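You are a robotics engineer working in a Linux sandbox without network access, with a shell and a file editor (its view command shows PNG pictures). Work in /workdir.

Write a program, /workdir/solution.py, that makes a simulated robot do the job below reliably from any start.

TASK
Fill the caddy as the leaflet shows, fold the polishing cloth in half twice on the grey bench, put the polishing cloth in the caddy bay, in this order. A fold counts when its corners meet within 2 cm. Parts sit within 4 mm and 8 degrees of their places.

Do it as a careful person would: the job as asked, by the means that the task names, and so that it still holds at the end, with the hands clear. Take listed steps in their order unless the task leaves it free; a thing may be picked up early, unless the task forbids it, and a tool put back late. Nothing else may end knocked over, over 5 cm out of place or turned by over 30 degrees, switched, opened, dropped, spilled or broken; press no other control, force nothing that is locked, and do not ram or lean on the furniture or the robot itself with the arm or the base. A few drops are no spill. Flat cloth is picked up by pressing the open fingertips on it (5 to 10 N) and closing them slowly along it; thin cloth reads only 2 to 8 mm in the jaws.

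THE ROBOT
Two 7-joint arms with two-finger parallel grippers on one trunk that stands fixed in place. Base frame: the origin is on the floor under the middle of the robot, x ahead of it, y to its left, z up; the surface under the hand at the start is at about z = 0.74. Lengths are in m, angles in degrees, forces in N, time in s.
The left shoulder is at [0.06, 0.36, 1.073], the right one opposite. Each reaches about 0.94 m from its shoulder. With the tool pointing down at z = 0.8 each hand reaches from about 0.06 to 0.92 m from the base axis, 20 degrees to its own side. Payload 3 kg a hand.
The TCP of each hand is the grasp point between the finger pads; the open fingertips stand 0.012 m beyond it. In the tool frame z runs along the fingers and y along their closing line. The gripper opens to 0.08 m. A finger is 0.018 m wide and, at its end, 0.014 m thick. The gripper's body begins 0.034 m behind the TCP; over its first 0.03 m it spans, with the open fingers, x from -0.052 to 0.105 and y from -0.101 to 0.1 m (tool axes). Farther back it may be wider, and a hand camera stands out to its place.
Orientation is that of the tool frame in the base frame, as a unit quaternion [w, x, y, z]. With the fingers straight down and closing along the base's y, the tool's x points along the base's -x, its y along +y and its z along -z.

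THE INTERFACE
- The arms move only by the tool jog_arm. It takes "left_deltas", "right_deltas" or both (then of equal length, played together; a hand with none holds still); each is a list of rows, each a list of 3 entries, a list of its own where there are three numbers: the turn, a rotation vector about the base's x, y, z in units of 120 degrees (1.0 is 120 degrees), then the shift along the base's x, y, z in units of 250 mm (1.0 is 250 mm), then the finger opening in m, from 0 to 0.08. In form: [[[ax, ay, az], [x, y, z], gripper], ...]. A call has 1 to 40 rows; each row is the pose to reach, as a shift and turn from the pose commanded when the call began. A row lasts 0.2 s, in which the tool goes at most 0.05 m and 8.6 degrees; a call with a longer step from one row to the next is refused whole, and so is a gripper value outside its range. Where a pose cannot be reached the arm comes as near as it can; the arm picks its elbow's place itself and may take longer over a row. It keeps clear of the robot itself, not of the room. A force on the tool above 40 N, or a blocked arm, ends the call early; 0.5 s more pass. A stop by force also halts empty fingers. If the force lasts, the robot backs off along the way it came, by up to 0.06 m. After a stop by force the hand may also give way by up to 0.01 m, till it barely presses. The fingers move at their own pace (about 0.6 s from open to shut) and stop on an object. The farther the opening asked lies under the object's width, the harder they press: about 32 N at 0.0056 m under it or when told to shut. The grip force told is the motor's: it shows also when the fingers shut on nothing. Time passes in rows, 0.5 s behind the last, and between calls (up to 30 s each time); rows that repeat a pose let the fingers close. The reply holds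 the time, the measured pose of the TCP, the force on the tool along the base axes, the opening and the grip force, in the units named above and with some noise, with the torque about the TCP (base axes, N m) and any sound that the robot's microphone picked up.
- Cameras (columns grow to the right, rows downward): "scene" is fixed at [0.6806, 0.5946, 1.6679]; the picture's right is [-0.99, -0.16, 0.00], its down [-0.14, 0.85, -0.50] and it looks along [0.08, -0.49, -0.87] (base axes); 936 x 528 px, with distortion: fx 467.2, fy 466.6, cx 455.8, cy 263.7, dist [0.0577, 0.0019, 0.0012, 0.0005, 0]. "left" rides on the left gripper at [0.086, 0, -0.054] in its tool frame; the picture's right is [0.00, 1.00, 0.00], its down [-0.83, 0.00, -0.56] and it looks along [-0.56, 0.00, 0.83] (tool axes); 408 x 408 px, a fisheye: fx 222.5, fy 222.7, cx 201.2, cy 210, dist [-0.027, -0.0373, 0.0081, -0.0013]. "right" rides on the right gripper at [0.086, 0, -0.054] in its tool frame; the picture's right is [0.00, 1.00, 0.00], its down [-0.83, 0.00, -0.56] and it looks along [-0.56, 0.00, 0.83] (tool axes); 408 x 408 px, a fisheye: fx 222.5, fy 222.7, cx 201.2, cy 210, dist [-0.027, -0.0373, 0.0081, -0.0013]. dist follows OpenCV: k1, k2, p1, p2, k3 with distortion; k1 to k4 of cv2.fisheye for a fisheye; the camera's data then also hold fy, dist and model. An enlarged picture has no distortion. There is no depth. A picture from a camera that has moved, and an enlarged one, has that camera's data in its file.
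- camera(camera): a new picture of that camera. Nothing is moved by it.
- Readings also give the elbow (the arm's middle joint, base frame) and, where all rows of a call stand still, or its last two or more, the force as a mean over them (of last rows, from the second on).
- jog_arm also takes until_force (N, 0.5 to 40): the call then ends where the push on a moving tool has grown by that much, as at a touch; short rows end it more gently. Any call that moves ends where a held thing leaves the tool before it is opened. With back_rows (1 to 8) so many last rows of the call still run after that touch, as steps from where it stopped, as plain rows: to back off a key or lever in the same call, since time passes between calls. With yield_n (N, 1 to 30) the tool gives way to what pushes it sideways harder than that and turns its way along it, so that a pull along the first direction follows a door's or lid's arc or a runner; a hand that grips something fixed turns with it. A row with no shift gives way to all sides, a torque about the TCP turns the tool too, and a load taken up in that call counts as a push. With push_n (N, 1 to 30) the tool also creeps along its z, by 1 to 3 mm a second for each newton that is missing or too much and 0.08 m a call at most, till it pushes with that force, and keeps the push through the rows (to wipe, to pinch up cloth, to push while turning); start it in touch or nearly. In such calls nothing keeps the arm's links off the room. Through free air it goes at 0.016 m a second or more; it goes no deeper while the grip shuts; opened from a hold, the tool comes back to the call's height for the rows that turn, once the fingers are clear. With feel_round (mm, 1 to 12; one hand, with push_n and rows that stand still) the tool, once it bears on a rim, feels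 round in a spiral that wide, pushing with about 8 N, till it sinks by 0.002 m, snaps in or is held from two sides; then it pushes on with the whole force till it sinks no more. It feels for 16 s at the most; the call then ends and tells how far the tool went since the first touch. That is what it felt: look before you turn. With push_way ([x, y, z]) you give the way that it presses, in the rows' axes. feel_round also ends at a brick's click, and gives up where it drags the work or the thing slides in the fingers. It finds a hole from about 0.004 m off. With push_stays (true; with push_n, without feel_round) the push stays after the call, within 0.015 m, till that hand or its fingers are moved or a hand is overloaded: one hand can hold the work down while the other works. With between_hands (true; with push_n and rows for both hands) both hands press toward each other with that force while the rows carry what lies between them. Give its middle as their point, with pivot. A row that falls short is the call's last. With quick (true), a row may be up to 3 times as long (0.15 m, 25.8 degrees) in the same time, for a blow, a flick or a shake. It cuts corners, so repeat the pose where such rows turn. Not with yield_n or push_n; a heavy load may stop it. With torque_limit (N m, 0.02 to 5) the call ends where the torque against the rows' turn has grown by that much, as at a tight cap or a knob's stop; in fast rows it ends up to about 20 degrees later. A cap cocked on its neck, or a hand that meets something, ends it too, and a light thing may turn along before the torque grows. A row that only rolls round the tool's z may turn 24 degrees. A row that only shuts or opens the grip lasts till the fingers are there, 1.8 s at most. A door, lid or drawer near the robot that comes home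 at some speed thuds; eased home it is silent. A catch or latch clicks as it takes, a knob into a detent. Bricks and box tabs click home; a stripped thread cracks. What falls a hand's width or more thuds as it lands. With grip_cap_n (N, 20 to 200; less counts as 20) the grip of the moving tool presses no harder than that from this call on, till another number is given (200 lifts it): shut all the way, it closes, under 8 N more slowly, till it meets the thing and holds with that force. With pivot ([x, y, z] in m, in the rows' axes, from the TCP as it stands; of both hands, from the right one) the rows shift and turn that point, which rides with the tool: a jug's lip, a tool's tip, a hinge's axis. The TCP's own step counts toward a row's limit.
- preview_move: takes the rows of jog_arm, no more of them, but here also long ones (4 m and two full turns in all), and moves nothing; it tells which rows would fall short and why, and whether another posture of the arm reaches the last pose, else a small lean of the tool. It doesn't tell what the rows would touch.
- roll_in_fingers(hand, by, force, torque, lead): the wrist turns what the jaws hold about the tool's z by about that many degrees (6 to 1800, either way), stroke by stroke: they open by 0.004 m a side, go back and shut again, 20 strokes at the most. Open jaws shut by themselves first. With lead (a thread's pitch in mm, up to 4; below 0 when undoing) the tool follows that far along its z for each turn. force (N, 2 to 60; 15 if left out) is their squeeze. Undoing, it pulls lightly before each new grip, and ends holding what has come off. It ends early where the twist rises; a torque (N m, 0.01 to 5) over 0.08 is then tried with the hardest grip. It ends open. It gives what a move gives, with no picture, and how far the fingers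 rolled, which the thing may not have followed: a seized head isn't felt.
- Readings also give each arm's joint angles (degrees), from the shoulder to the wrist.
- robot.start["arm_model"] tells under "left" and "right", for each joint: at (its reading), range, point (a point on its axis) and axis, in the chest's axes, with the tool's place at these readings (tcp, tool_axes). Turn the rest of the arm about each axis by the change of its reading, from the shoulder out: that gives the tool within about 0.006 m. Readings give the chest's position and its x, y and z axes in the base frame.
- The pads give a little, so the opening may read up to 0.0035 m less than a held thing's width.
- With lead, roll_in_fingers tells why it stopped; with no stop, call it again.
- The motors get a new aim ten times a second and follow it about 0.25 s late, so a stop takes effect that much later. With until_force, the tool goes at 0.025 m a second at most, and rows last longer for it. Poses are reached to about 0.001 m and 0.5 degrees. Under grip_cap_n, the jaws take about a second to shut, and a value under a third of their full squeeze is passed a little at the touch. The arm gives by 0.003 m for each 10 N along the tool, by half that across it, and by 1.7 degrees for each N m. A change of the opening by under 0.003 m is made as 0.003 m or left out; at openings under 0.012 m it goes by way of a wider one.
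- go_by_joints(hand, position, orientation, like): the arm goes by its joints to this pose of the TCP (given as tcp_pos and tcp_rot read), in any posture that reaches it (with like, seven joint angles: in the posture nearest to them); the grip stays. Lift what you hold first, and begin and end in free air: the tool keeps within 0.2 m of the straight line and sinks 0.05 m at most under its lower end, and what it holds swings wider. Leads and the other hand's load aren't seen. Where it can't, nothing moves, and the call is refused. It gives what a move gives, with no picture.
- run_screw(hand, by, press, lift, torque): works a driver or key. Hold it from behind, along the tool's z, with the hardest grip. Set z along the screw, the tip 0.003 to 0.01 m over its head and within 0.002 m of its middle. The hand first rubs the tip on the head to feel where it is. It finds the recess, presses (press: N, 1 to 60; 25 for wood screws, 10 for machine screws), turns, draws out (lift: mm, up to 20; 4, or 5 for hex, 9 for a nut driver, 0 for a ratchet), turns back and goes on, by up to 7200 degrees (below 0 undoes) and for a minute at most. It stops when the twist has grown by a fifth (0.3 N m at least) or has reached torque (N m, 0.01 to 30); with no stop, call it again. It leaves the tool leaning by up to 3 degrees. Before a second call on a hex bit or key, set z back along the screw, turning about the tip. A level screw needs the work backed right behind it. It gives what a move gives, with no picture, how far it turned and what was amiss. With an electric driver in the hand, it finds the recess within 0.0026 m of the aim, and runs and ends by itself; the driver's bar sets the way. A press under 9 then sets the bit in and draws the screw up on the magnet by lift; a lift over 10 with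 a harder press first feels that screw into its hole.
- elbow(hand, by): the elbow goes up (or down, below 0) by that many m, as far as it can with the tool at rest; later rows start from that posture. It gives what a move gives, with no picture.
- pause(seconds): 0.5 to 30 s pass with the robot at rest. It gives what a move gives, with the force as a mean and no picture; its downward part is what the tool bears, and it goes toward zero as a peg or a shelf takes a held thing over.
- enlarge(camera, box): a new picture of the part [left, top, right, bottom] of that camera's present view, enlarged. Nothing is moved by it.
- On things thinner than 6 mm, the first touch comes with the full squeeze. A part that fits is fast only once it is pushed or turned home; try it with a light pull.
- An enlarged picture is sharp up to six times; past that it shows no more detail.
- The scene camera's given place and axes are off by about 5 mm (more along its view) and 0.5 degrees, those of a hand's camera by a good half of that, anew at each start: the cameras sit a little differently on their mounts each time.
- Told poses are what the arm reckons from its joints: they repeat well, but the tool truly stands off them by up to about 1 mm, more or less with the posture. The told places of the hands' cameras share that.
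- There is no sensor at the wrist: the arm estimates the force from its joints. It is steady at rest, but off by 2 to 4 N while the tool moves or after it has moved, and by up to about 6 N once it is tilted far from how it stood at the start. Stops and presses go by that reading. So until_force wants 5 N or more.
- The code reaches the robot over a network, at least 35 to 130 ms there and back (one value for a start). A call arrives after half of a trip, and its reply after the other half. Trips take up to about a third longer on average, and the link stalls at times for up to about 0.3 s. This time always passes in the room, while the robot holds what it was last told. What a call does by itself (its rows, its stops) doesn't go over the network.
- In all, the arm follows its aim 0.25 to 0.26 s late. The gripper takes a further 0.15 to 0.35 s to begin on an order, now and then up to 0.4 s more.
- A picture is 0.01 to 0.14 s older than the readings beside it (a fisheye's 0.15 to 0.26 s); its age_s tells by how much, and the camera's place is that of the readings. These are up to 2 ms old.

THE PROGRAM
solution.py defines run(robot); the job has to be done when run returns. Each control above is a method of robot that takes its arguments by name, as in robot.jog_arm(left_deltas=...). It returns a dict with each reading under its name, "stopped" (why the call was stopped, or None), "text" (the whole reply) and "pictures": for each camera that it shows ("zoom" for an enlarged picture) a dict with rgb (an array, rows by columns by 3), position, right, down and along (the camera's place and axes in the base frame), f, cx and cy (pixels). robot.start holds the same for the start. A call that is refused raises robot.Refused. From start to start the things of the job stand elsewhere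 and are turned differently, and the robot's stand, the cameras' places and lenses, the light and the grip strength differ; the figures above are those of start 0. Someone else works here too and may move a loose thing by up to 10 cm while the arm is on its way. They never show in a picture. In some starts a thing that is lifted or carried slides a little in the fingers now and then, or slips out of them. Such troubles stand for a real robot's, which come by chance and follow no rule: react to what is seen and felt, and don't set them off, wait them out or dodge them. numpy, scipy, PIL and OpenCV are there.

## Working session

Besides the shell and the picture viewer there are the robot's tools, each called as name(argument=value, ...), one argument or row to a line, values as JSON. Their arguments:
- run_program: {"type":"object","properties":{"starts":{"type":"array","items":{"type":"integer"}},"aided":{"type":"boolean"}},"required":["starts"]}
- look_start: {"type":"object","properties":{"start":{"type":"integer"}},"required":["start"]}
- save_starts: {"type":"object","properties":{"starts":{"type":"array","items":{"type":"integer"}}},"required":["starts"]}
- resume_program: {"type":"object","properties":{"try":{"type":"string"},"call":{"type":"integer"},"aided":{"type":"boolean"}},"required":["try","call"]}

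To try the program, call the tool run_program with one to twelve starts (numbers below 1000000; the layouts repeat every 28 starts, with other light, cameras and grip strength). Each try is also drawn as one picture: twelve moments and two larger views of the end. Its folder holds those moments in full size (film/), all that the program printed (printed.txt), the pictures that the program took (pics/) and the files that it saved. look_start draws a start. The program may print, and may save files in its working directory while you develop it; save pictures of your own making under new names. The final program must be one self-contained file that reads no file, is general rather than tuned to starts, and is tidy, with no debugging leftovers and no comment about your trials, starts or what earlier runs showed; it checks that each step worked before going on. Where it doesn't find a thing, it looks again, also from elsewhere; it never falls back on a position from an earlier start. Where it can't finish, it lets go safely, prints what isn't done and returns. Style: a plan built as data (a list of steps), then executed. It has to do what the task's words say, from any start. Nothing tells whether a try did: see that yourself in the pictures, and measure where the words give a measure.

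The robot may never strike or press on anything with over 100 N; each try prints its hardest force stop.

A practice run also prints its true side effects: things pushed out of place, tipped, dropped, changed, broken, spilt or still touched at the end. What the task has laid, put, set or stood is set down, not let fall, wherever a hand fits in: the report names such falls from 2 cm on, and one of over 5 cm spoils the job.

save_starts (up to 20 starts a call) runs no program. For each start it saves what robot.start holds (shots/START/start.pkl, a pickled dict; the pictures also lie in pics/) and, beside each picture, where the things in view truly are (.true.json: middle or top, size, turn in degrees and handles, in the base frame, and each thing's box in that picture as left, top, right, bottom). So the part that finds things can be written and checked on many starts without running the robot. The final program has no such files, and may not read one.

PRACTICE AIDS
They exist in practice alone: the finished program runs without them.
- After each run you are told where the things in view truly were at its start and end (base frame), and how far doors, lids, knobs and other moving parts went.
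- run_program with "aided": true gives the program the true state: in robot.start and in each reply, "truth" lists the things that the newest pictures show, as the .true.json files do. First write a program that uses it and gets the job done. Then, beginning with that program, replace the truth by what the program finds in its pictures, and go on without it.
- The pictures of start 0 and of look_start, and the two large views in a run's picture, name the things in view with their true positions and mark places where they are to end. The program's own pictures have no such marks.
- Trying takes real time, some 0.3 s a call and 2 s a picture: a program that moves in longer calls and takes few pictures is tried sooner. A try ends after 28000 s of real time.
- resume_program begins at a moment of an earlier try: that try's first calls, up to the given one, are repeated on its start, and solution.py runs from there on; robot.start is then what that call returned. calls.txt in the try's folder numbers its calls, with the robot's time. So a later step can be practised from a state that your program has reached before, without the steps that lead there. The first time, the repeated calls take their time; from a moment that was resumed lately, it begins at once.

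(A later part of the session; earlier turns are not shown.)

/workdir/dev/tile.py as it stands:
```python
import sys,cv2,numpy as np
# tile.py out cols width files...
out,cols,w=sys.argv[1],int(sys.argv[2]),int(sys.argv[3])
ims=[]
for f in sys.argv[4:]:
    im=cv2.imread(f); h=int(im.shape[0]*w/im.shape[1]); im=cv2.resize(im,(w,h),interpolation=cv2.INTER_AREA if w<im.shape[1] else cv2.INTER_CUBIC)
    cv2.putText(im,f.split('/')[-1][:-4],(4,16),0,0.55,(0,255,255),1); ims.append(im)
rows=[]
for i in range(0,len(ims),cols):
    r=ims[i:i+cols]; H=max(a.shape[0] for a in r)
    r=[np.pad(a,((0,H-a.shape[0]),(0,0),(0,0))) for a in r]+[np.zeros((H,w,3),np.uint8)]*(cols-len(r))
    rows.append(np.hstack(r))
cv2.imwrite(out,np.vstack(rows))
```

run_program(
  starts=[17,0,22,4,13,15],
  aided=true,
)

```text
start 17: the program ran to its end; ended at 1159 s after 745 calls; force stops 0; side effects: none; picture: runs/046_start17/film.png
truly, at the start (base frame, m): care caddy middle [0.539, 0.36, 0.752], turned -89.0 degrees; pocket spray middle [0.538, -0.225, 0.789], turned -90.0 degrees; swab tube middle [0.63, -0.202, 0.776], turned -96.0 degrees; dusting brush middle [0.442, -0.206, 0.781], turned -87.0 degrees; polishing cloth middle [0.541, 0.036, 0.755], its own corners [[0.573, 0.102, 0.746], [0.51, 0.059, 0.741], [0.499, -0.083, 0.741], [0.645, 0.063, 0.741]], 25% lying open; grey bench top [0.738, 0.125, 0.74], turned -90.0 degrees; caddy bay top [0.511, 0.359, 0.744], turned -89.0 degrees
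truly, at the end (base frame, m): care caddy middle [0.539, 0.36, 0.752], turned -89.0 degrees; pocket spray middle [0.634, 0.428, 0.793], turned -7.0 degrees; swab tube middle [0.637, 0.359, 0.78], turned -20.0 degrees; dusting brush middle [0.638, 0.294, 0.785], turned -27.0 degrees; polishing cloth middle [0.502, 0.37, 0.751], its own corners [[0.43, 0.31, 0.745], [0.458, 0.337, 0.754], [0.434, 0.301, 0.753], [0.432, 0.335, 0.751]], 26% lying open; grey bench top [0.738, 0.125, 0.74], turned -90.0 degrees; caddy bay top [0.511, 0.359, 0.744], turned -89.0 degrees
== seat at call 33 real 65 pocket spray
== seat at call 67 real 145 swab tube
== seat at call 103 real 226 dusting brush
== spread at call 133 real 291
== peel at call 135 real 295
== take_next_corner at call 144 real 326
== lay_away at call 154 real 378
== square_up at call 164 real 422
== square_up at call 175 real 449
== square_up at call 187 real 478
== square_up at call 198 real 506
== square_up at call 209 real 534
== square_up at call 221 real 563
== square_up at call 232 real 586
== square_up at call 243 real 610
== square_up at call 254 real 633
== square_up at call 265 real 654
== square_up at call 276 real 676
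== square_up at call 287 real 704
== square_up at call 298 real 727
SETBACK the cloth does not come to lie flat
== put_down at call 304 real 744
== spread at call 306 real 746
== square_up at call 311 real 753
== square_up at call 322 real 779
== square_up at call 333 real 804
== square_up at call 344 real 822
== square_up at call 355 real 842
== square_up at call 366 real 860
== square_up at call 377 real 879
== square_up at call 388 real 899
== square_up at call 399 real 918
== square_up at call 410 real 939
== square_up at call 421 real 960
== square_up at call 432 real 977
== square_up at call 443 real 997
== square_up at call 454 real 1018
SETBACK the cloth does not come to lie flat
== put_down at call 460 real 1031
== spread at call 462 real 1032
== square_up at call 467 real 1038
== square_up at call 478 real 1059
== square_up at call 489 real 1081
== square_up at call 500 real 1104
== square_up at call 511 real 1127
== square_up at call 522 real 1145
== square_up at call 533 real 1168
== square_up at call 544 real 1196
== square_up at call 555 real 1231
== square_up at call 566 real 1255
== square_up at call 577 real 1280
== square_up at call 588 real 1305
== square_up at call 599 real 1325
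== square_up at call 610 real 1346
SETBACK the cloth does not come to lie flat
== put_down at call 616 real 1362
== fold_once at call 618 real 1364
== fold_again at call 641 real 1471
== scoop at call 656 real 1513
== crease at call 672 real 1582
== stow at call 679 real 1604
== scoop at call 710 real 1702
SETBACK the cloth is no longer where it was
== put_down at call 714 real 1711
== stow at call 716 real 1713
== scoop at call 724 real 1732
TRUE [[430, 310, 745], [458, 337, 754], [434, 301, 753], [432, 335, 751]] top 0.771 sides [40, 43, 34, 26] diag 13,26 fold1 40 worst 43

start 0: the program ran to its end; ended at 420 s after 261 calls; force stops 0; side effects: none; picture: runs/046_start0/film.png
truly, at the start (base frame, m): care caddy middle [0.741, 0.37, 0.752], turned -88.0 degrees; pocket spray middle [0.738, -0.225, 0.789], turned -90.0 degrees; swab tube middle [0.83, -0.212, 0.776], turned -110.0 degrees; dusting brush middle [0.634, -0.246, 0.781], turned -89.0 degrees; polishing cloth middle [0.741, 0.036, 0.755], its own corners [[0.773, 0.102, 0.746], [0.71, 0.059, 0.741], [0.699, -0.083, 0.741], [0.845, 0.063, 0.741]], 25% lying open; grey bench top [0.938, 0.125, 0.74], turned -90.0 degrees; caddy bay top [0.713, 0.369, 0.744], turned -88.0 degrees
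truly, at the end (base frame, m): care caddy middle [0.741, 0.37, 0.752], turned -88.0 degrees; pocket spray middle [0.837, 0.439, 0.793], turned -28.0 degrees; swab tube middle [0.839, 0.369, 0.78], turned -54.0 degrees; dusting brush middle [0.841, 0.305, 0.785], turned -38.0 degrees; polishing cloth middle [0.644, -0.038, 0.742], its own corners [[0.578, 0.112, 0.745], [0.576, -0.182, 0.747], [0.577, -0.189, 0.744], [0.578, 0.107, 0.743]], 53% lying open; grey bench top [0.938, 0.125, 0.74], turned -90.0 degrees; caddy bay top [0.713, 0.369, 0.744], turned -88.0 degrees
== seat at call 33 real 65 pocket spray
== seat at call 73 real 156 swab tube
== seat at call 104 real 232 dusting brush
== spread at call 132 real 289
== peel at call 134 real 294
== draw_in at call 134 real 294
== peel at call 145 real 330
== take_next_corner at call 154 real 357
== lay_away at call 164 real 426
== square_up at call 174 real 464
== square_up at call 185 real 496
== square_up at call 196 real 522
== square_up at call 207 real 550
== relay at call 218 real 580
== lay_toward at call 225 real 604
== fold_once at call 237 real 652
UNDONE the folded cloth's corners do not meet
== put_down at call 257 real 728

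start 22: the program ran to its end; ended at 468 s after 273 calls; force stops 0; side effects: none; picture: runs/046_start22/film.png
truly, at the start (base frame, m): care caddy middle [0.601, 0.253, 0.752], turned 5.0 degrees; pocket spray middle [0.488, -0.275, 0.789], turned -90.0 degrees; swab tube middle [0.578, -0.275, 0.776], turned -90.0 degrees; dusting brush middle [0.4, -0.246, 0.781], turned -101.0 degrees; polishing cloth middle [0.491, -0.014, 0.755], its own corners [[0.523, 0.052, 0.746], [0.46, 0.009, 0.741], [0.449, -0.133, 0.741], [0.595, 0.013, 0.741]], 25% lying open; grey bench top [0.688, 0.075, 0.74], turned -90.0 degrees; caddy bay top [0.603, 0.225, 0.744], turned 5.0 degrees; care caddy leaflet middle [0.893, 0.155, 0.873], turned -81.0 degrees
truly, at the end (base frame, m): care caddy middle [0.601, 0.253, 0.752], turned 5.0 degrees; pocket spray middle [0.525, 0.345, 0.793], turned -3.0 degrees; swab tube middle [0.595, 0.351, 0.78], turned -1.0 degrees; dusting brush middle [0.66, 0.357, 0.785], turned -21.0 degrees; polishing cloth middle [0.415, -0.061, 0.742], its own corners [[0.348, 0.089, 0.745], [0.348, -0.205, 0.745], [0.353, -0.215, 0.742], [0.347, 0.083, 0.744]], 51% lying open; grey bench top [0.688, 0.075, 0.74], turned -90.0 degrees; caddy bay top [0.603, 0.225, 0.744], turned 5.0 degrees; care caddy leaflet middle [0.893, 0.155, 0.873], turned -81.0 degrees
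== seat at call 33 real 63 pocket spray
== seat at call 64 real 139 swab tube
== seat at call 100 real 226 dusting brush
== spread at call 131 real 307
== peel at call 133 real 311
== take_next_corner at call 142 real 343
== lay_away at call 152 real 403
== square_up at call 162 real 444
== square_up at call 173 real 474
== square_up at call 184 real 505
== square_up at call 195 real 533
== square_up at call 206 real 561
== square_up at call 217 real 586
== relay at call 228 real 609
== lay_toward at call 235 real 636
== fold_once at call 247 real 682
UNDONE the folded cloth's corners do not meet
== put_down at call 268 real 773

start 4: the program ran to its end; ended at 554 s after 316 calls; force stops 0; side effects: none; picture: runs/046_start4/film.png
truly, at the start (base frame, m): care caddy middle [0.783, 0.377, 0.752], turned 89.0 degrees; pocket spray middle [0.638, -0.275, 0.789], turned -90.0 degrees; swab tube middle [0.739, -0.257, 0.776], turned -97.0 degrees; dusting brush middle [0.523, -0.277, 0.781], turned -110.0 degrees; polishing cloth middle [0.641, -0.014, 0.755], its own corners [[0.673, 0.052, 0.746], [0.61, 0.009, 0.741], [0.599, -0.133, 0.741], [0.745, 0.013, 0.741]], 25% lying open; grey bench top [0.838, 0.075, 0.74], turned -90.0 degrees; caddy bay top [0.811, 0.377, 0.744], turned 89.0 degrees
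truly, at the end (base frame, m): care caddy middle [0.783, 0.377, 0.752], turned 89.0 degrees; pocket spray middle [0.683, 0.314, 0.793], turned -26.0 degrees; swab tube middle [0.686, 0.383, 0.78], turned -27.0 degrees; dusting brush middle [0.686, 0.448, 0.785], turned -26.0 degrees; polishing cloth middle [0.606, -0.083, 0.755], its own corners [[0.659, -0.068, 0.741], [0.607, 0.063, 0.741], [0.596, -0.13, 0.741], [0.605, -0.034, 0.741]], 25% lying open; grey bench top [0.838, 0.075, 0.74], turned -90.0 degrees; caddy bay top [0.811, 0.377, 0.744], turned 89.0 degrees
== seat at call 33 real 64 pocket spray
== seat at call 66 real 140 swab tube
== seat at call 106 real 237 dusting brush
== spread at call 134 real 300
== peel at call 136 real 304
== take_next_corner at call 145 real 336
== lay_away at call 155 real 395
== relay at call 165 real 436
== lay_toward at call 172 real 473
== relay at call 184 real 529
== lay_toward at call 191 real 569
== peel at call 203 real 619
== take_next_corner at call 212 real 640
== take_next_corner at call 215 real 651
== take_next_corner at call 218 real 662
== take_next_corner at call 221 real 677
== lay_toward at call 232 real 735
== peel at call 245 real 792
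== take_next_corner at call 253 real 818
== take_next_corner at call 256 real 828
== take_next_corner at call 259 real 839
== take_next_corner at call 262 real 853
== put_down at call 264 real 859
== peel at call 274 real 894
== take_next_corner at call 283 real 915
SETBACK the cloth is no longer where it was
== put_down at call 288 real 932
== spread at call 295 real 964
== relay at call 300 real 971
UNDONE the cloth is not in the fingers
== put_down at call 307 real 987

start 13: the program ran to its end; ended at 1503 s after 881 calls; force stops 1, the hardest at 40 N; side effects: none; picture: runs/046_start13/film.png
truly, at the start (base frame, m): care caddy middle [0.762, 0.316, 0.752], turned -174.0 degrees; pocket spray middle [0.638, -0.275, 0.789], turned -90.0 degrees; swab tube middle [0.726, -0.263, 0.776], turned -87.0 degrees; dusting brush middle [0.524, -0.257, 0.781], turned -77.0 degrees; polishing cloth middle [0.641, -0.014, 0.755], its own corners [[0.673, 0.052, 0.746], [0.61, 0.008, 0.741], [0.599, -0.133, 0.741], [0.745, 0.013, 0.741]], 25% lying open; grey bench top [0.838, 0.075, 0.74], turned -90.0 degrees; caddy bay top [0.759, 0.344, 0.744], turned -174.0 degrees
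truly, at the end (base frame, m): care caddy middle [0.762, 0.316, 0.752], turned -174.0 degrees; pocket spray middle [0.838, 0.225, 0.793], turned -26.0 degrees; swab tube middle [0.769, 0.218, 0.78], turned -34.0 degrees; dusting brush middle [0.705, 0.21, 0.785], turned -16.0 degrees; polishing cloth middle [0.486, -0.064, 0.744], its own corners [[0.427, -0.134, 0.741], [0.409, -0.121, 0.733], [0.408, -0.125, 0.745], [0.445, -0.085, 0.745]], 27% lying open; grey bench top [0.838, 0.075, 0.74], turned -90.0 degrees; caddy bay top [0.759, 0.344, 0.744], turned -174.0 degrees
t call 304 real 828
== peel at call 313 real 871
== take_next_corner at call 322 real 896
== take_next_corner at call 325 real 906
== take_next_corner at call 328 real 915
== take_next_corner at call 331 real 927
== put_down at call 333 real 934
== peel at call 343 real 966
== take_next_corner at call 351 real 984
== take_next_corner at call 354 real 993
== take_next_corner at call 357 real 1003
== take_next_corner at call 360 real 1016
== lay_toward at call 370 real 1070
== peel at call 382 real 1120
== take_next_corner at call 391 real 1143
== lay_away at call 402 real 1200
SETBACK the cloth does not come to lie flat
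== put_down at call 405 real 1231
== spread at call 407 real 1234
== relay at call 414 real 1248
== lay_toward at call 421 real 1272
== relay at call 433 real 1323
== lay_toward at call 440 real 1351
== peel at call 452 real 1401
== take_next_corner at call 460 real 1423
== take_next_corner at call 463 real 1439
== take_next_corner at call 466 real 1452
== take_next_corner at call 469 real 1470
== lay_toward at call 480 real 1532
== peel at call 493 real 1595
== take_next_corner at call 501 real 1626
== take_next_corner at call 504 real 1645
== take_next_corner at call 507 real 1657
== take_next_corner at call 510 real 1675
== put_down at call 512 real 1683
== peel at call 521 real 1723
== take_next_corner at call 530 real 1756
== take_next_corner at call 533 real 1768
== take_next_corner at call 536 real 1779
== take_next_corner at call 539 real 1797
== put_down at call 541 real 1806
== peel at call 551 real 1849
== take_next_corner at call 559 real 1879
== lay_toward at call 570 real 1946
== peel at call 582 real 1998
== take_next_corner at call 591 real 2023
== lay_away at call 602 real 2080
== relay at call 612 real 2112
== lay_toward at call 619 real 2140
== relay at call 631 real 2195
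== lay_toward at call 638 real 2221
== fold_once at call 650 real 2280
== fold_again at call 670 real 2372
== scoop at call 685 real 2419
== crease at call 701 real 2478
== stow at call 708 real 2500
SETBACK the cloth does not come to hang over the edge
== put_down at call 760 real 2623
== stow at call 762 real 2626
SETBACK the cloth does not come to hang over the edge
== put_down at call 816 real 2744
== stow at call 818 real 2745
SETBACK the cloth does not come to hang over the edge
== put_down at call 873 real 2867
TRUE [[427, -134, 741], [409, -121, 733], [408, -125, 745], [445, -85, 745]] top 0.758 sides [24, 13, 54, 52] diag 21,52 fold1 52 worst 54

start 15: the program ran to its end; ended at 601 s after 344 calls; force stops 1, the hardest at 41 N; side effects: none; picture: runs/046_start15/film.png
truly, at the start (base frame, m): care caddy middle [0.854, 0.251, 0.752], turned -9.0 degrees; pocket spray middle [0.738, -0.225, 0.789], turned -90.0 degrees; swab tube middle [0.83, -0.226, 0.776], turned -90.0 degrees; dusting brush middle [0.627, -0.216, 0.781], turned -68.0 degrees; polishing cloth middle [0.739, 0.039, 0.754], its own corners [[0.771, 0.109, 0.741], [0.704, 0.051, 0.741], [0.688, -0.074, 0.741], [0.853, 0.071, 0.741]], 28% lying open; grey bench top [0.938, 0.125, 0.74], turned -90.0 degrees; caddy bay top [0.85, 0.223, 0.744], turned -9.0 degrees
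truly, at the end (base frame, m): care caddy middle [0.854, 0.251, 0.752], turned -9.0 degrees; pocket spray middle [0.804, 0.358, 0.793], turned -31.0 degrees; swab tube middle [0.873, 0.347, 0.78], turned -35.0 degrees; dusting brush middle [0.942, 0.281, 0.767], turned 142.0 degrees; polishing cloth middle [0.634, -0.072, 0.743], its own corners [[0.568, 0.076, 0.741], [0.564, 0.075, 0.747], [0.564, -0.218, 0.753], [0.575, -0.213, 0.749]], 49% lying open; grey bench top [0.938, 0.125, 0.74], turned -90.0 degrees; caddy bay top [0.849, 0.223, 0.744], turned -9.0 degrees
== seat at call 34 real 63 pocket spray
== seat at call 66 real 139 swab tube
== seat at call 94 real 208 dusting brush
SETBACK stopped in row 3 (left hand): the force on the tool passed its limit at 41 N (the readings are from after the stop); the commanded pose is now the measured one
== seat at call 129 real 286 dusting brush
UNFINISHED the dusting brush lies on its side
== spread at call 139 real 307
== peel at call 141 real 312
== draw_in at call 141 real 312
== peel at call 152 real 346
== take_next_corner at call 161 real 375
== take_next_corner at call 164 real 391
== take_next_corner at call 167 real 405
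== take_next_corner at call 170 real 425
== lay_away at call 180 real 489
== relay at call 190 real 526
== lay_toward at call 197 real 562
== relay at call 209 real 613
== lay_toward at call 216 real 634
== peel at call 228 real 685
== take_next_corner at call 237 real 709
== take_next_corner at call 240 real 722
== take_next_corner at call 243 real 731
== take_next_corner at call 246 real 745
== lay_toward at call 256 real 799
== peel at call 269 real 848
== take_next_corner at call 277 real 869
== lay_away at call 288 real 915
== square_up at call 298 real 941
== square_up at call 309 real 962
== fold_once at call 320 real 980
UNDONE the folded cloth's corners do not meet
== put_down at call 340 real 1052
```

```bash
cd /workdir; cat > dev/cs.sh <<'E'
#!/bin/bash
# cs.sh run cols width from to : sheet of cloth views
F=$(ls /workdir/runs/$1/c[0-9]*.png | awk -F/ -v a=${4:-0} -v b=${5:-9999} '{n=substr($NF,2)+0; if(n>=a&&n<=b)print}')
python3 /workdir/dev/tile.py /workdir/out/${6:-a}.png $2 $3 $F
E
cat > dev/cl.sh <<'E'
#!/bin/bash
# cl.sh run from to : cloth lines
awk -v a=${2:-0} -v b=${3:-9999} '/^  #/{n=substr($1,2)+0} (n>=a&&n<=b)&&(/> cloth/||/^ +TRUE/||/^ ?==/||/^[A-Z]/){print}' /workdir/runs/$1/log.txt | sed 's/whole True //; s/, /,/g; s/^ *//' | cut -c1-${4:-175}
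E
chmod +x dev/*.sh; dev/cl.sh 046_start17 133 235; dev/cs.sh 046_start17 4 380 133 240
```

```text
== spread at call 133 real 291
> cloth c135 area 0.0222 tips [[503,129],[493,-86],[534,-94],[646,65]] sides [216,42,194,157] flaw [2.0,2.2,2.3,0.7] skew 11
TRUE [[573,102,746],[510,59,741],[499,-83,741],[645,63,741]] top 0.792 sides [76,142,206,82] diag 199,135 fold1 142 worst 206
== peel at call 135 real 295
== take_next_corner at call 144 real 326
> cloth c146 whole False area 0.0360 tips [[496,78],[566,-110],[737,202],[737,202]] sides [201,356,0,271] flaw [4.5,0.6,3.0,3.1] skew -85
TRUE [[576,105,741],[509,59,741],[566,-109,741],[633,120,869]] top 0.882 sides [81,177,271,141] diag 214,188 fold1 177 worst 271
== lay_away at call 154 real 378
> cloth c164 area 0.0859 tips [[390,120],[389,-167],[670,-188],[676,110]] sides [286,281,298,286] flaw [0.5,0.7,1.3,0.9] skew 17
TRUE [[391,119,741],[390,-166,742],[674,-185,742],[675,102,742]] top 0.753 sides [285,285,287,285] diag 415,391 fold1 285 worst 415
== square_up at call 164 real 422
> cloth c175 area 0.0838 tips [[402,116],[384,-170],[664,-178],[687,117]] sides [287,280,296,285] flaw [0.6,0.6,1.3,0.9] skew -25
TRUE [[403,115,741],[385,-169,741],[668,-176,743],[687,110,741]] top 0.751 sides [285,283,287,284] diag 394,411 fold1 284 worst 411
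== square_up at call 175 real 449
> cloth c187 area 0.0843 tips [[396,121],[394,-167],[679,-190],[682,107]] sides [287,286,297,286] flaw [0.5,0.7,1.0,0.8] skew 24
TRUE [[397,120,741],[395,-166,742],[682,-189,741],[681,100,742]] top 0.751 sides [286,288,289,285] diag 420,391 fold1 288 worst 420
== square_up at call 187 real 478
> cloth c198 area 0.0837 tips [[407,115],[390,-171],[669,-178],[694,116]] sides [287,279,295,287] flaw [0.4,0.6,1.2,0.9] skew -26
TRUE [[407,115,741],[391,-170,741],[673,-176,742],[695,110,741]] top 0.75 sides [285,282,287,288] diag 394,413 fold1 287 worst 413
== square_up at call 198 real 506
> cloth c209 area 0.0837 tips [[400,122],[400,-165],[685,-190],[685,108]] sides [288,286,298,285] flaw [0.5,0.6,0.9,0.8] skew 27
TRUE [[401,120,741],[400,-165,741],[687,-188,741],[685,101,742]] top 0.751 sides [285,288,289,285] diag 420,390 fold1 288 worst 420
== square_up at call 209 real 534
> cloth c221 area 0.0835 tips [[413,117],[395,-170],[678,-176],[700,118]] sides [287,283,295,286] flaw [0.5,0.6,0.9,0.8] skew -25
TRUE [[414,116,741],[396,-168,741],[680,-174,742],[700,112,741]] top 0.75 sides [285,284,287,286] diag 394,413 fold1 286 worst 413
== square_up at call 221 real 563
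> cloth c232 area 0.0845 tips [[407,123],[404,-167],[692,-188],[692,110]] sides [289,290,298,286] flaw [0.6,0.7,0.9,0.8] skew 23
TRUE [[408,121,741],[406,-165,741],[695,-187,741],[693,104,741]] top 0.751 sides [286,290,291,286] diag 421,393 fold1 290 worst 421
== square_up at call 232 real 586
```

View /workdir/out/a.png

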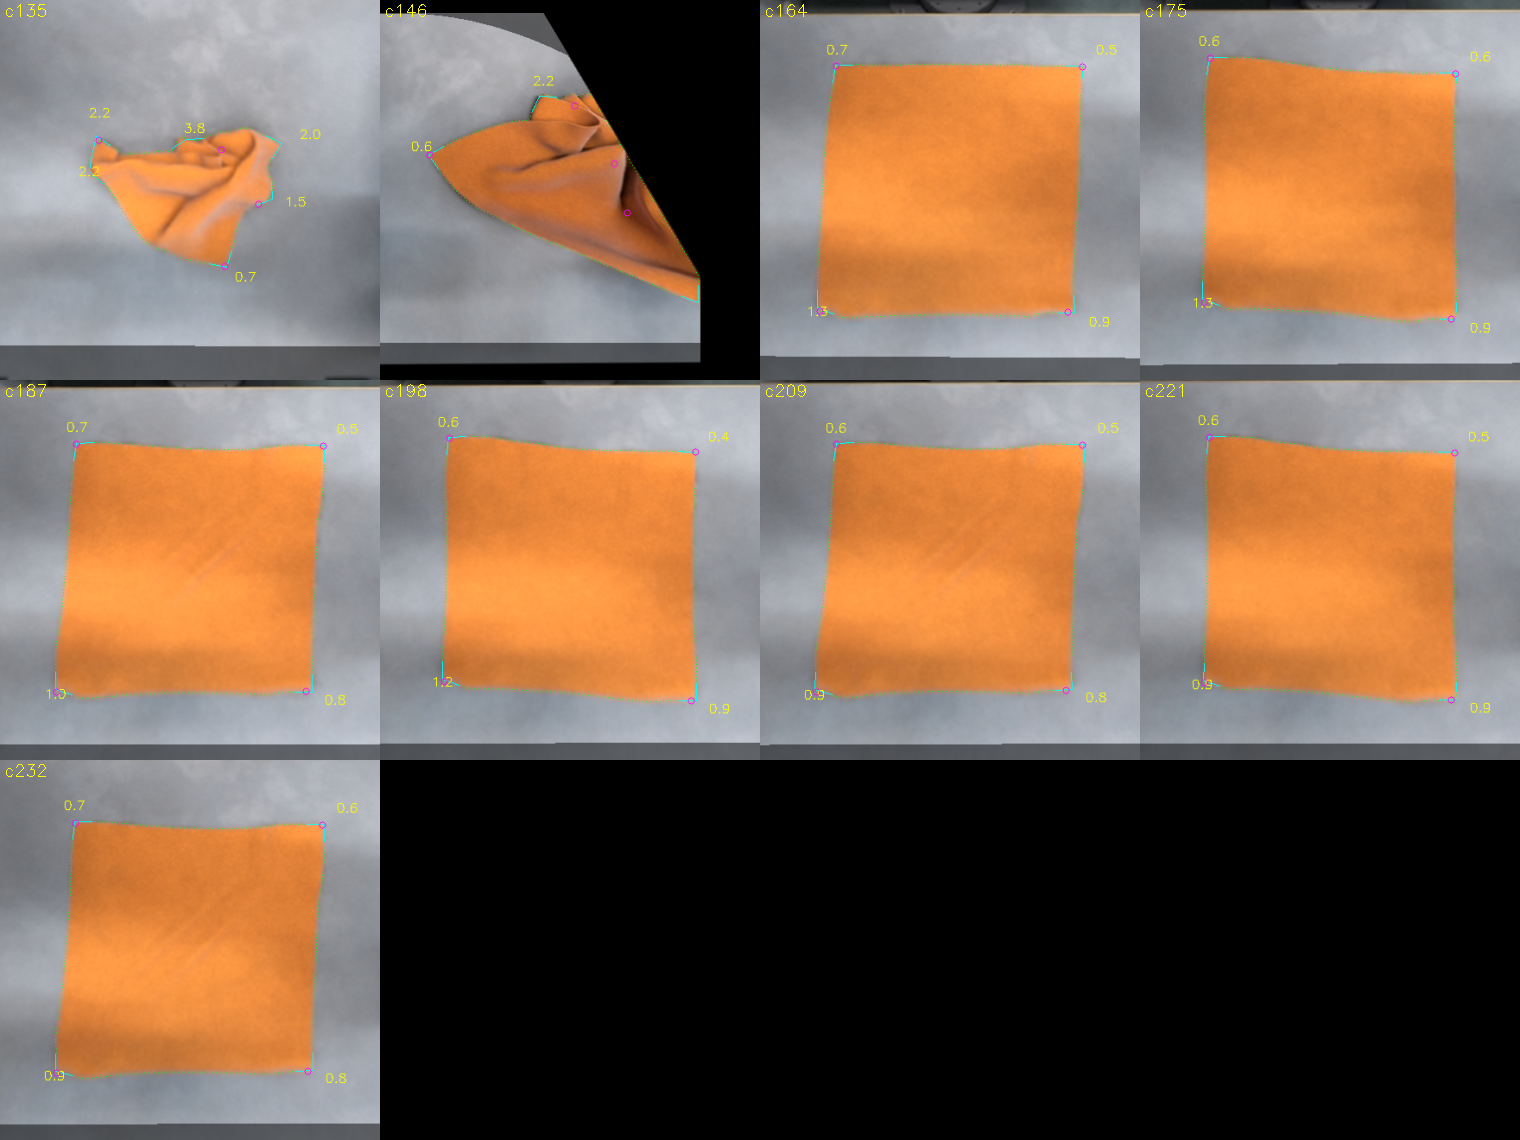

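```bash
cd /workdir; dev/cl.sh 046_start17 618 745; dev/cl.sh 046_start13 650 740;  python3 dev/tile.py out/a.png 5 320 $(ls runs/046_start17/c[67]*.png | tail -10) $(ls runs/046_start13/c[67]*.png | awk -F/c '$2+0>=650' | head -10)
```

```text
== fold_once at call 618 real 1364
> cloth c623 area 0.0846 tips [[534,161],[508,-127],[795,-142],[823,156]] sides [289,287,299,288] flaw [0.5,0.6,0.7,1.0] skew -23
TRUE [[535,159,741],[509,-126,741],[796,-140,742],[823,149,741]] top 0.748 sides [286,287,290,288] diag 397,417 fold1 288 worst 417
> cloth c641 area 0.0452 tips [[393,108],[397,-194],[545,-188],[545,109]] sides [303,148,297,152] flaw [0.7,0.6,0.7,0.7] skew -5
TRUE [[393,104,747],[398,-191,747],[398,-188,745],[398,106,745]] top 0.749 sides [295,4,294,6] diag 292,297 fold1 6 worst 297
== fold_again at call 641 real 1471
> cloth c643 area 0.0453 tips [[392,107],[397,-194],[545,-188],[545,109]] sides [302,148,297,153] flaw [0.6,0.6,0.7,0.6] skew -5
TRUE [[393,104,747],[398,-191,747],[398,-188,745],[398,106,745]] top 0.749 sides [295,4,294,6] diag 292,297 fold1 6 worst 297
> cloth c656 area 0.0451 tips [[313,-26],[316,-175],[616,-171],[612,-20]] sides [149,299,151,300] flaw [0.6,0.9,0.6,0.7] skew 2
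TRUE [[607,-22,747],[314,-28,745],[316,-28,742],[610,-26,745]] top 0.749 sides [293,4,294,5] diag 291,296 fold1 5 worst 296
== scoop at call 656 real 1513
> cloth c665 whole False area 0.0322 tips [[442,20],[401,-127],[617,-169],[613,-15]] sides [153,220,154,175] flaw [6.2,8.6,0.5,0.8] skew 17
TRUE [[607,-22,747],[512,-74,842],[435,-36,870],[610,-26,745]] top 0.876 sides [144,90,215,5] diag 212,146 fold1 90 worst 215
> cloth c672 area 0.0231 tips [[470,-15],[469,-173],[617,-171],[613,-19]] sides [158,147,152,143] flaw [1.0,1.0,1.1,1.1] skew 4
TRUE [[611,-23,746],[586,-56,744],[605,-19,750],[613,-26,744]] top 0.767 sides [41,42,12,4] diag 8,40 fold1 41 worst 42
== crease at call 672 real 1582
> cloth c674 area 0.0231 tips [[471,-15],[470,-172],[617,-171],[613,-18]] sides [157,147,153,143] flaw [0.8,0.9,1.3,1.1] skew 4
TRUE [[611,-23,746],[586,-56,744],[605,-19,750],[613,-26,744]] top 0.767 sides [41,42,12,4] diag 8,40 fold1 41 worst 42
== stow at call 679 real 1604
> cloth c684 area 0.0236 tips [[464,-18],[468,-171],[616,-171],[613,-19]] sides [154,148,152,149] flaw [0.8,0.8,1.2,1.1] skew 7
TRUE [[611,-23,746],[586,-56,744],[605,-19,749],[613,-26,744]] top 0.759 sides [41,42,12,4] diag 8,40 fold1 41 worst 42
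> cloth c697 area 0.0239 tips [[313,52],[309,-106],[459,-113],[465,42]] sides [158,151,154,151] flaw [1.7,2.3,0.8,0.7] skew 5
TRUE [[311,-99,740],[338,-68,744],[317,-103,750],[310,-95,738]] top 0.759 sides [41,41,16,5] diag 12,39 fold1 41 worst 41
> cloth c710 area 0.0233 tips [[307,47],[309,-106],[456,-108],[454,47]] sides [152,147,155,147] flaw [1.3,1.4,0.9,0.7] skew 4
TRUE [[309,-101,736],[333,-68,744],[313,-104,750],[308,-96,734]] top 0.759 sides [42,42,19,5] diag 15,39 fold1 42 worst 42
== scoop at call 710 real 1702
SETBACK the cloth is no longer where it was
== put_down at call 714 real 1711
== stow at call 716 real 1713
> cloth c724 area 0.0235 tips [[307,47],[309,-106],[455,-108],[455,47]] sides [153,146,154,148] flaw [1.3,1.5,0.7,0.8] skew 3
TRUE [[309,-101,736],[333,-68,744],[313,-104,750],[308,-96,734]] top 0.759 sides [42,42,19,5] diag 15,39 fold1 42 worst 42
== scoop at call 724 real 1732
> cloth c743 area 0.0234 tips [[432,451],[432,302],[572,290],[584,447]] sides [148,141,157,152] flaw [0.9,1.9,0.8,0.9] skew 2
TRUE [[430,310,745],[458,337,754],[434,301,753],[432,335,751]] top 0.771 sides [40,43,34,26] diag 13,26 fold1 40 worst 43
TRUE [[430,310,745],[458,337,754],[434,301,753],[432,335,751]] top 0.771 sides [40,43,34,26] diag 13,26 fold1 40 worst 43
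> cloth c650 area 0.0890 tips [[477,68],[465,-225],[762,-234],[774,59]] sides [293,298,294,297] flaw [0.6,0.5,0.9,0.5] skew -5
TRUE [[759,-233,741],[769,57,748],[477,68,743],[466,-222,741]] top 0.75 sides [290,292,290,293] diag 412,412 fold1 290 worst 412
== fold_once at call 650 real 2280
> cloth c652 area 0.0890 tips [[477,68],[464,-225],[763,-234],[774,59]] sides [292,299,293,297] flaw [0.6,0.6,0.8,0.5] skew -5
TRUE [[759,-233,741],[769,57,748],[477,68,743],[466,-222,741]] top 0.75 sides [290,292,290,293] diag 412,412 fold1 290 worst 412
> cloth c670 area 0.0454 tips [[499,69],[494,-227],[644,-229],[645,71]] sides [297,150,300,146] flaw [0.9,0.5,0.6,0.4] skew -3
TRUE [[495,-224,742],[500,71,741],[497,70,743],[494,-223,743]] top 0.75 sides [295,4,293,2] diag 294,294 fold1 4 worst 295
== fold_again at call 670 real 2372
> cloth c672 area 0.0454 tips [[497,69],[493,-227],[644,-229],[645,71]] sides [297,151,300,148] flaw [0.8,0.5,0.6,0.4] skew -3
TRUE [[495,-224,742],[500,71,741],[497,70,743],[494,-223,743]] top 0.75 sides [295,4,293,2] diag 294,294 fold1 4 worst 295
> cloth c685 area 0.0451 tips [[416,-77],[415,-225],[714,-224],[711,-78]] sides [148,299,146,295] flaw [0.7,0.7,0.6,1.0] skew 1
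TRUE [[416,-77,741],[711,-79,741],[710,-76,744],[418,-76,742]] top 0.75 sides [295,4,292,2] diag 294,293 fold1 4 worst 295
== scoop at call 685 real 2419
> cloth c694 whole False area 0.0370 tips [[482,-55],[455,-151],[714,-222],[710,-70]] sides [99,269,152,228] flaw [5.0,7.1,0.5,1.1] skew 19
TRUE [[587,-86,861],[711,-79,741],[710,-76,744],[610,-120,841]] top 0.877 sides [173,4,146,46] diag 170,148 fold1 46 worst 173
> cloth c701 area 0.0237 tips [[563,-68],[565,-223],[715,-227],[715,-80]] sides [155,149,147,153] flaw [0.8,0.7,1.3,2.0] skew 12
TRUE [[686,-83,745],[714,-79,741],[713,-76,744],[678,-118,743]] top 0.765 sides [29,4,55,36] diag 28,53 fold1 36 worst 55
== crease at call 701 real 2478
> cloth c703 area 0.0237 tips [[563,-68],[566,-224],[715,-226],[715,-79]] sides [155,149,147,153] flaw [0.8,0.8,1.2,2.0] skew 11
TRUE [[686,-83,745],[714,-79,741],[713,-76,744],[678,-118,743]] top 0.765 sides [29,4,55,36] diag 28,53 fold1 36 worst 55
== stow at call 708 real 2500
> cloth c713 area 0.0235 tips [[558,-68],[564,-219],[713,-222],[713,-75]] sides [151,149,147,154] flaw [0.8,0.8,1.3,2.1] skew 10
TRUE [[683,-79,745],[711,-75,741],[710,-72,744],[676,-114,743]] top 0.765 sides [29,4,54,36] diag 28,52 fold1 36 worst 54
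> cloth c726 area 0.0239 tips [[445,27],[407,-111],[557,-163],[591,-16]] sides [143,159,151,152] flaw [1.2,3.1,1.1,0.7] skew 14
TRUE [[427,-128,742],[409,-110,735],[408,-114,746],[453,-83,743]] top 0.758 sides [26,12,55,52] diag 24,52 fold1 52 worst 55
> cloth c739 area 0.0237 tips [[440,28],[408,-108],[557,-155],[585,-8]] sides [140,156,150,150] flaw [1.0,2.8,1.0,0.8] skew 15
TRUE [[425,-127,743],[409,-111,733],[407,-115,746],[450,-81,743]] top 0.758 sides [25,14,55,52] diag 22,52 fold1 52 worst 55
```

View /workdir/out/a.png

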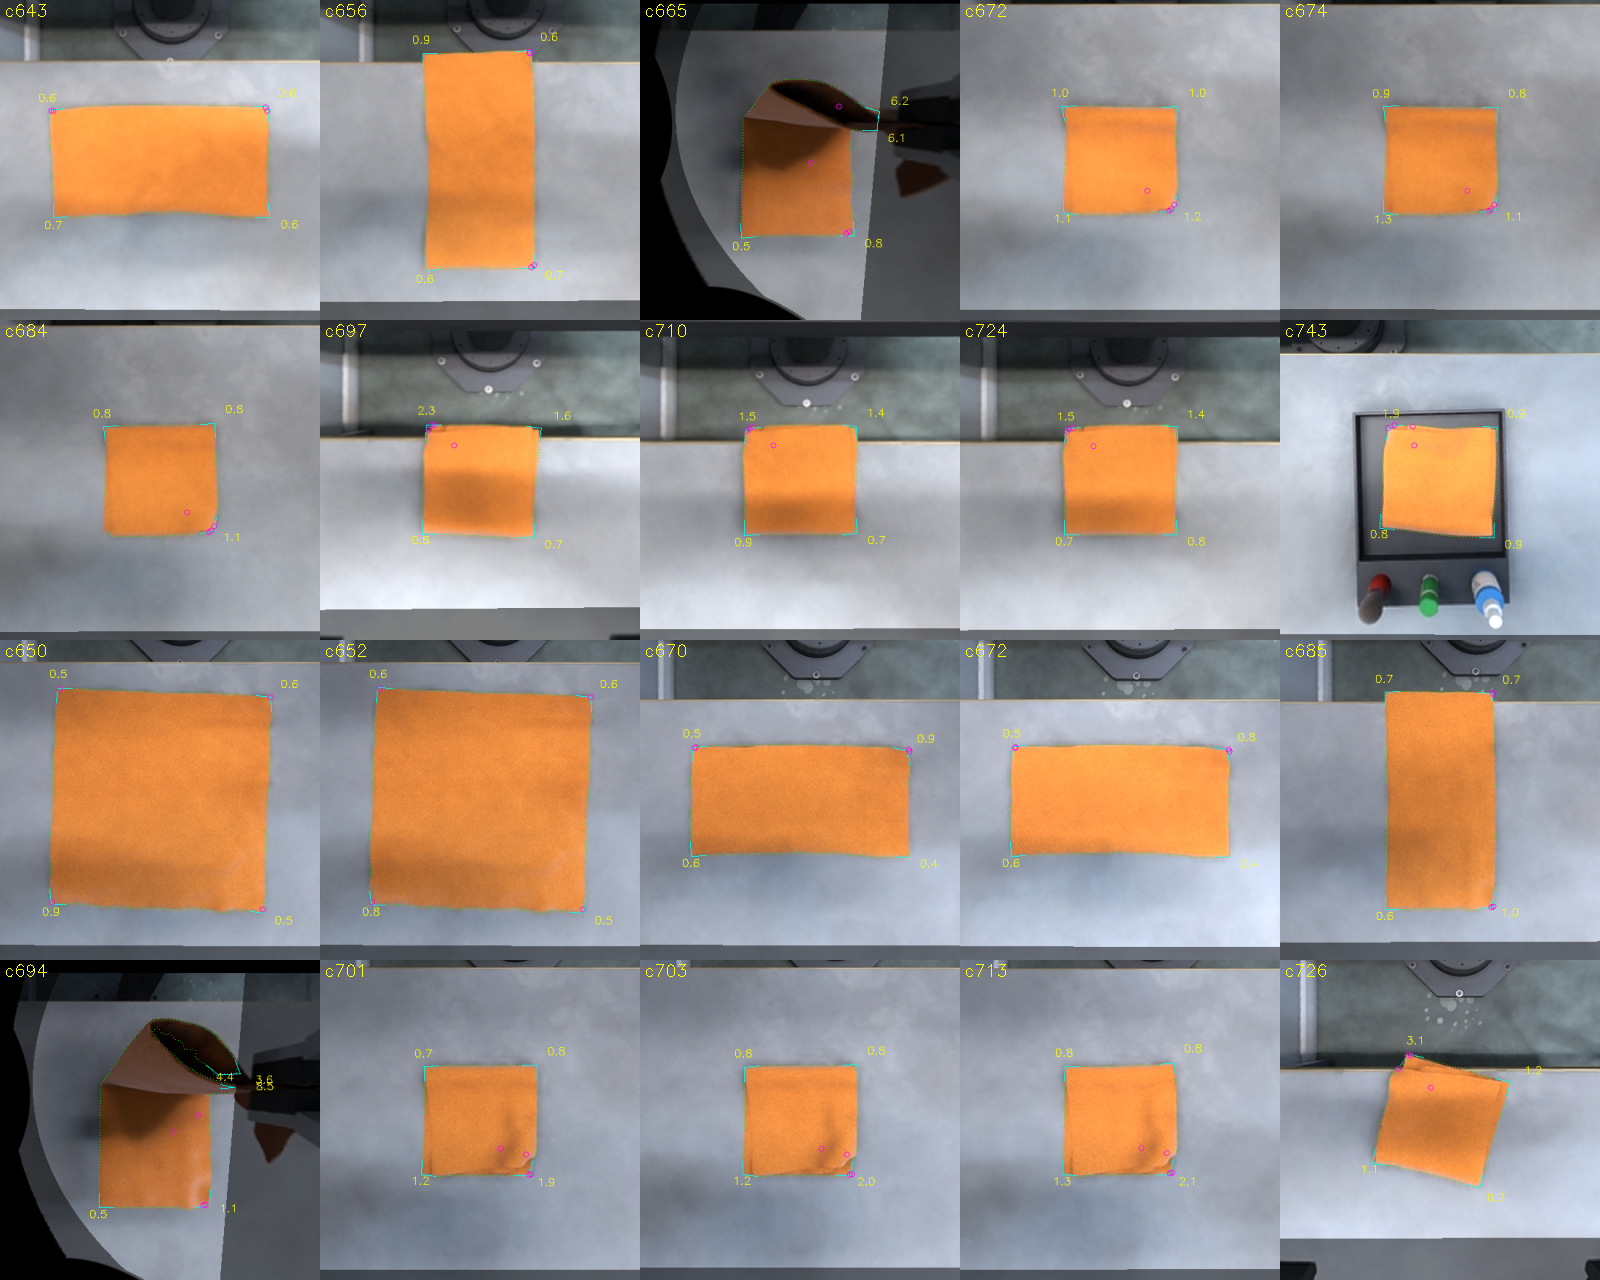

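```bash
cd /workdir; grep -E "^0\.1" runs/025_start17/printed.txt | cut -c1-260; for e in 21 22 23 24; do echo "#### e$e"; tail -n +4 dev/e$e.py | cut -c1-200; done; for r in 026 027 028 029 030 031 033; do echo $r $(grep -E "WORST|OFF" runs/${r}_start17/printed.txt | tr '\n' ' ' | cut -c1-200); done
```

```text
0.105 0 every row is in reach
0.105 5 every row is in reach
0.105 10 every row is in reach
0.105 15 every row is in reach
0.105 20 every row is in reach
0.115 0 every row is in reach
0.115 5 every row is in reach
0.115 10 every row is in reach
0.115 15 every row is in reach
0.115 20 every row is in reach
#### e21
    oc=truth(rig); x=oc[:,0].mean(); y=oc[:,1].mean()-0.072; w=0.108; sp=10
    P=duo(x,y,Z0+0.016,w,sp,grip=0.05)
    rig.move(**{h:p.up(0.05) for h,p in P.items()},step=0.015); rig.look("scene")
    pinch3(rig,P); close_up(rig); gaps(truth(rig))
    rig.move(**duo(x,y,0.80,w,sp),step=0.015); close_up(rig); gaps(truth(rig))
    def go(pts,**k):
        P=[duo(p[0],y,p[1],w,sp,p[2] if len(p)>2 else 0) for p in pts]; rig.move(left=[p["left"] for p in P],right=[p["right"] for p in P],**k)
    go([(x,0.90)],step=0.02); close_up(rig); gaps(truth(rig))
    go([(front-0.03,0.90),(front-0.03,0.785)],step=0.03); gaps(truth(rig))
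    go([(front,0.77),(front+0.07,0.767),(front+0.16,0.767),(front+0.19,0.775,-25)],step=0.02); close_up(rig); gaps(truth(rig))
    rig.move(**{h:rig.pose[h].but(grip=0.014) for h in SHOULDER})
    rig.move(**{h:rig.pose[h].shifted([0.025,0,0.008]) for h in SHOULDER},step=0.01)
    rig.move(right=[rig.pose["right"].up(0.06),Pose([0.42,-0.42,0.95],45)],left=[rig.pose["left"].up(0.06),Pose([front+0.1,y+0.1,0.9],-45)])
    rig.move(left=Pose([front+0.1,y,0.87],0,(-30,0))); rig.zoom("left",[70,50,330,310]); oc=truth(rig); gaps(oc); spread(oc)
#### e22
    for h in SHOULDER: rig.pose[h].grip=0.0
    x=0.516; y=-0.0505; w=0.108; sp=10
    for k in range(2):
        rig.play({h:[rig.pose[h]]*2 for h in SHOULDER}); print(rig.last["text"][-300:] if k==0 else "")
    close_up(rig)
    rig.move(**duo(x,y,0.80,w,sp),step=0.015); close_up(rig); gaps(truth(rig))
    def go(pts,**k):
        P=[duo(p[0],y,p[1],w,sp,p[2] if len(p)>2 else 0) for p in pts]; rig.move(left=[p["left"] for p in P],right=[p["right"] for p in P],**k)
    go([(x,0.90)],step=0.02); close_up(rig); gaps(truth(rig))
#### e23
    for o in (0.044,0.036,0.026,0.016,0.008):
        rig.play({h:[rig.pose[h].but(grip=o)]*2 for h in SHOULDER},push_n=7); close_up(rig)
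    for dz in (0.003,0.003):
        rig.play({h:[rig.pose[h].up(dz).but(grip=0)]*2 for h in SHOULDER}); close_up(rig)
    rig.move(**{h:rig.pose[h].up(0.03) for h in SHOULDER},step=0.015); close_up(rig)
#### e24
    x=0.516; y=-0.0505; w=0.108; sp=10
    P=duo(x,y,Z0+0.016,w,sp,grip=0.056)
    rig.move(left=P["left"].up(0.03),right=P["right"].up(0.02))
    pinch4(rig,dict(right=P["right"])); close_up(rig); gaps(truth(rig))
    rig.move(right=P["right"].but(grip=0).up(0.012),step=0.01); close_up(rig); gaps(truth(rig))
    pinch4(rig,dict(left=P["left"].but(grip=0.04))); close_up(rig); gaps(truth(rig))
    rig.move(**duo(x,y,0.80,w,sp),step=0.015); close_up(rig); gaps(truth(rig))
    def go(pts,**k):
        P=[duo(p[0],y,p[1],w,sp,p[2] if len(p)>2 else 0) for p in pts]; rig.move(left=[p["left"] for p in P],right=[p["right"] for p in P],**k)
    go([(x,0.90)],step=0.02); close_up(rig); gaps(truth(rig))
026 WORST 92
027
028
029
030
031 WORST 20
033
```

```bash
cd /workdir; L(){ awk -v a=$2 -v b=$3 '/^  #/{n=substr($1,2)+0} (n>=a&&n<=b)&&/^  #/{print}' runs/$1/log.txt | sed 's/real=[0-9]* //; s/, /,/g; s/^ *//' | cut -c1-190; }; declare -f L > dev/L.sh; L 046_start13 716 738; echo; L 046_start17 689 694;  L 046_start17 701 706
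```

```text
#716 t=1232.1 n=4  r [0.6527,-0.1418,0.7622] F[-0.6,1.1,0.9] w0.0796 ey-0.27  stops so far: 1,the hardest at 40 N
#717 t=1233.5 n=4 {'push_n': 5} r [0.6528,-0.1417,0.7579] F[-0.9,1.2,2.8] w0.0796 ey-0.27  stops so far: 1,the hardest at 40 N
#718 t=1238.3 n=21 {'push_n': 5} r [0.5458,-0.0748,0.7571] F[-0.2,2.0,3.7] w0.0796 ey-0.32  stops so far: 1,the hardest at 40 N
#719 t=1240.5 n=8 {'push_n': 5} r [0.4704,-0.0591,0.757] F[2.4,0.6,4.8] w0.0796 ey-0.33  stops so far: 1,the hardest at 40 N
#720 t=1242.0 n=4  r [0.4694,-0.0592,0.8154] F[-0.4,0.5,-1.8] w0.0796 ey-0.34  stops so far: 1,the hardest at 40 N
#721 t=1243.0 n=2  r [0.4694,-0.06,0.8726] F[0.2,2.0,-1.1] w0.0796 ey-0.35  stops so far: 1,the hardest at 40 N
#722 go_by_joints {'hand': 'right','position': [0.4694,-0.06,0.8726],'orientation': [-0.002,1.0,-0.003,-0.001],'like': [np.float64(36.248390162316554),20,0,110,0,50,np.float64(-143.407836191
#723 t=1246.9 n=8  r [0.4655,-0.0594,0.9304] F[-1.4,2.0,-1.7] w0.0796 ey-0.30  stops so far: 1,the hardest at 40 N
#724 t=1249.3 n=8  r [0.461,-0.06,0.9873] F[-0.8,1.7,-0.4] w0.0796 ey-0.31  stops so far: 1,the hardest at 40 N
#725 t=1252.1 n=11  r [0.4566,-0.0595,1.045] F[-1.2,1.8,-1.8] w0.0796 ey-0.32  stops so far: 1,the hardest at 40 N
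#726 enlarge {'camera': 'right','box': [81,26,324,269]}
#727 t=1255.0 n=8  r [0.466,-0.062,0.9881] F[-1.9,1.3,1.7] w0.0796 ey-0.31  stops so far: 1,the hardest at 40 N
#728 t=1257.3 n=8  r [0.475,-0.0646,0.9318] F[-1.1,1.4,0.3] w0.0796 ey-0.30  stops so far: 1,the hardest at 40 N
#729 t=1260.3 n=12  r [0.4849,-0.0662,0.8344] F[-0.5,1.6,0.3] w0.0796 ey-0.29  stops so far: 1,the hardest at 40 N
#730 camera {'camera': 'right'}
#731 t=1261.7 n=4  r [0.4844,-0.066,0.7617] F[-0.9,1.5,0.9] w0.0796 ey-0.27  stops so far: 1,the hardest at 40 N
#732 t=1263.1 n=4 {'push_n': 5} r [0.4846,-0.0661,0.758] F[-0.6,1.3,2.7] w0.0796 ey-0.26  stops so far: 1,the hardest at 40 N
#733 t=1264.4 n=3 {'push_n': 5} r [0.4704,-0.0596,0.7573] F[0.5,1.5,2.2] w0.0796 ey-0.27  stops so far: 1,the hardest at 40 N
#734 t=1265.8 n=4  r [0.4701,-0.0588,0.8153] F[-0.7,1.6,-1.9] w0.0796 ey-0.29  stops so far: 1,the hardest at 40 N
#735 t=1266.8 n=2  r [0.4703,-0.0599,0.8731] F[-0.6,2.0,0.3] w0.0796 ey-0.30  stops so far: 1,the hardest at 40 N
#736 t=1269.0 n=8  r [0.4749,-0.0604,0.93] F[-1.1,1.1,-1.4] w0.0796 ey-0.30  stops so far: 1,the hardest at 40 N
#737 t=1271.2 n=8  r [0.48,-0.0613,0.9868] F[-0.9,1.9,-1.4] w0.0796 ey-0.31  stops so far: 1,the hardest at 40 N
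#738 t=1274.0 n=11  r [0.4844,-0.0627,1.0433] F[-1.6,2.3,-0.4] w0.0796 ey-0.31  stops so far: 1,the hardest at 40 N

#689 t=1052.4 n=21 {'push_n': 5} r [0.445,-0.0413,0.7564] F[-0.5,0.5,6.0] w0.0795 ey-0.30 
#690 t=1054.5 n=8 {'push_n': 5} r [0.3708,-0.0311,0.7565] F[1.8,0.4,5.4] w0.0795 ey-0.30 
#691 t=1055.9 n=4  r [0.3692,-0.0307,0.8137] F[0.5,-0.8,-1.8] w0.0795 ey-0.32 
#692 t=1056.9 n=2  r [0.3693,-0.031,0.875] F[0.4,-0.8,-2.8] w0.0795 ey-0.33 
#693 go_by_joints {'hand': 'right','position': [0.3693,-0.031,0.875],'orientation': [-0.003,1.0,-0.003,0.0],'like': [np.float64(46.803077479079434),20,0,110,0,50,np.float64(-132.853148875160
#694 t=1061.7 n=8  r [0.3669,-0.0304,0.932] F[-0.4,0.3,-1.3] w0.0795 ey-0.31 
#701 camera {'camera': 'right'}
#702 t=1076.0 n=4  r [0.3759,-0.0316,0.7622] F[-0.6,-0.4,-1.7] w0.0795 ey-0.22 
#703 t=1077.3 n=4 {'push_n': 5} r [0.3758,-0.0317,0.7561] F[-2.0,-1.5,6.5] w0.0798 ey-0.21 
#704 t=1078.1 n=1 {'push_n': 5} r [0.3703,-0.0297,0.7562] F[0.9,-0.6,4.3] w0.0798 ey-0.21 
#705 t=1079.5 n=4  r [0.3696,-0.0301,0.814] F[1.2,-0.3,-1.6] w0.0795 ey-0.25 
#706 t=1080.5 n=2  r [0.3686,-0.03,0.8725] F[0.2,0.0,-1.0] w0.0795 ey-0.28 
```

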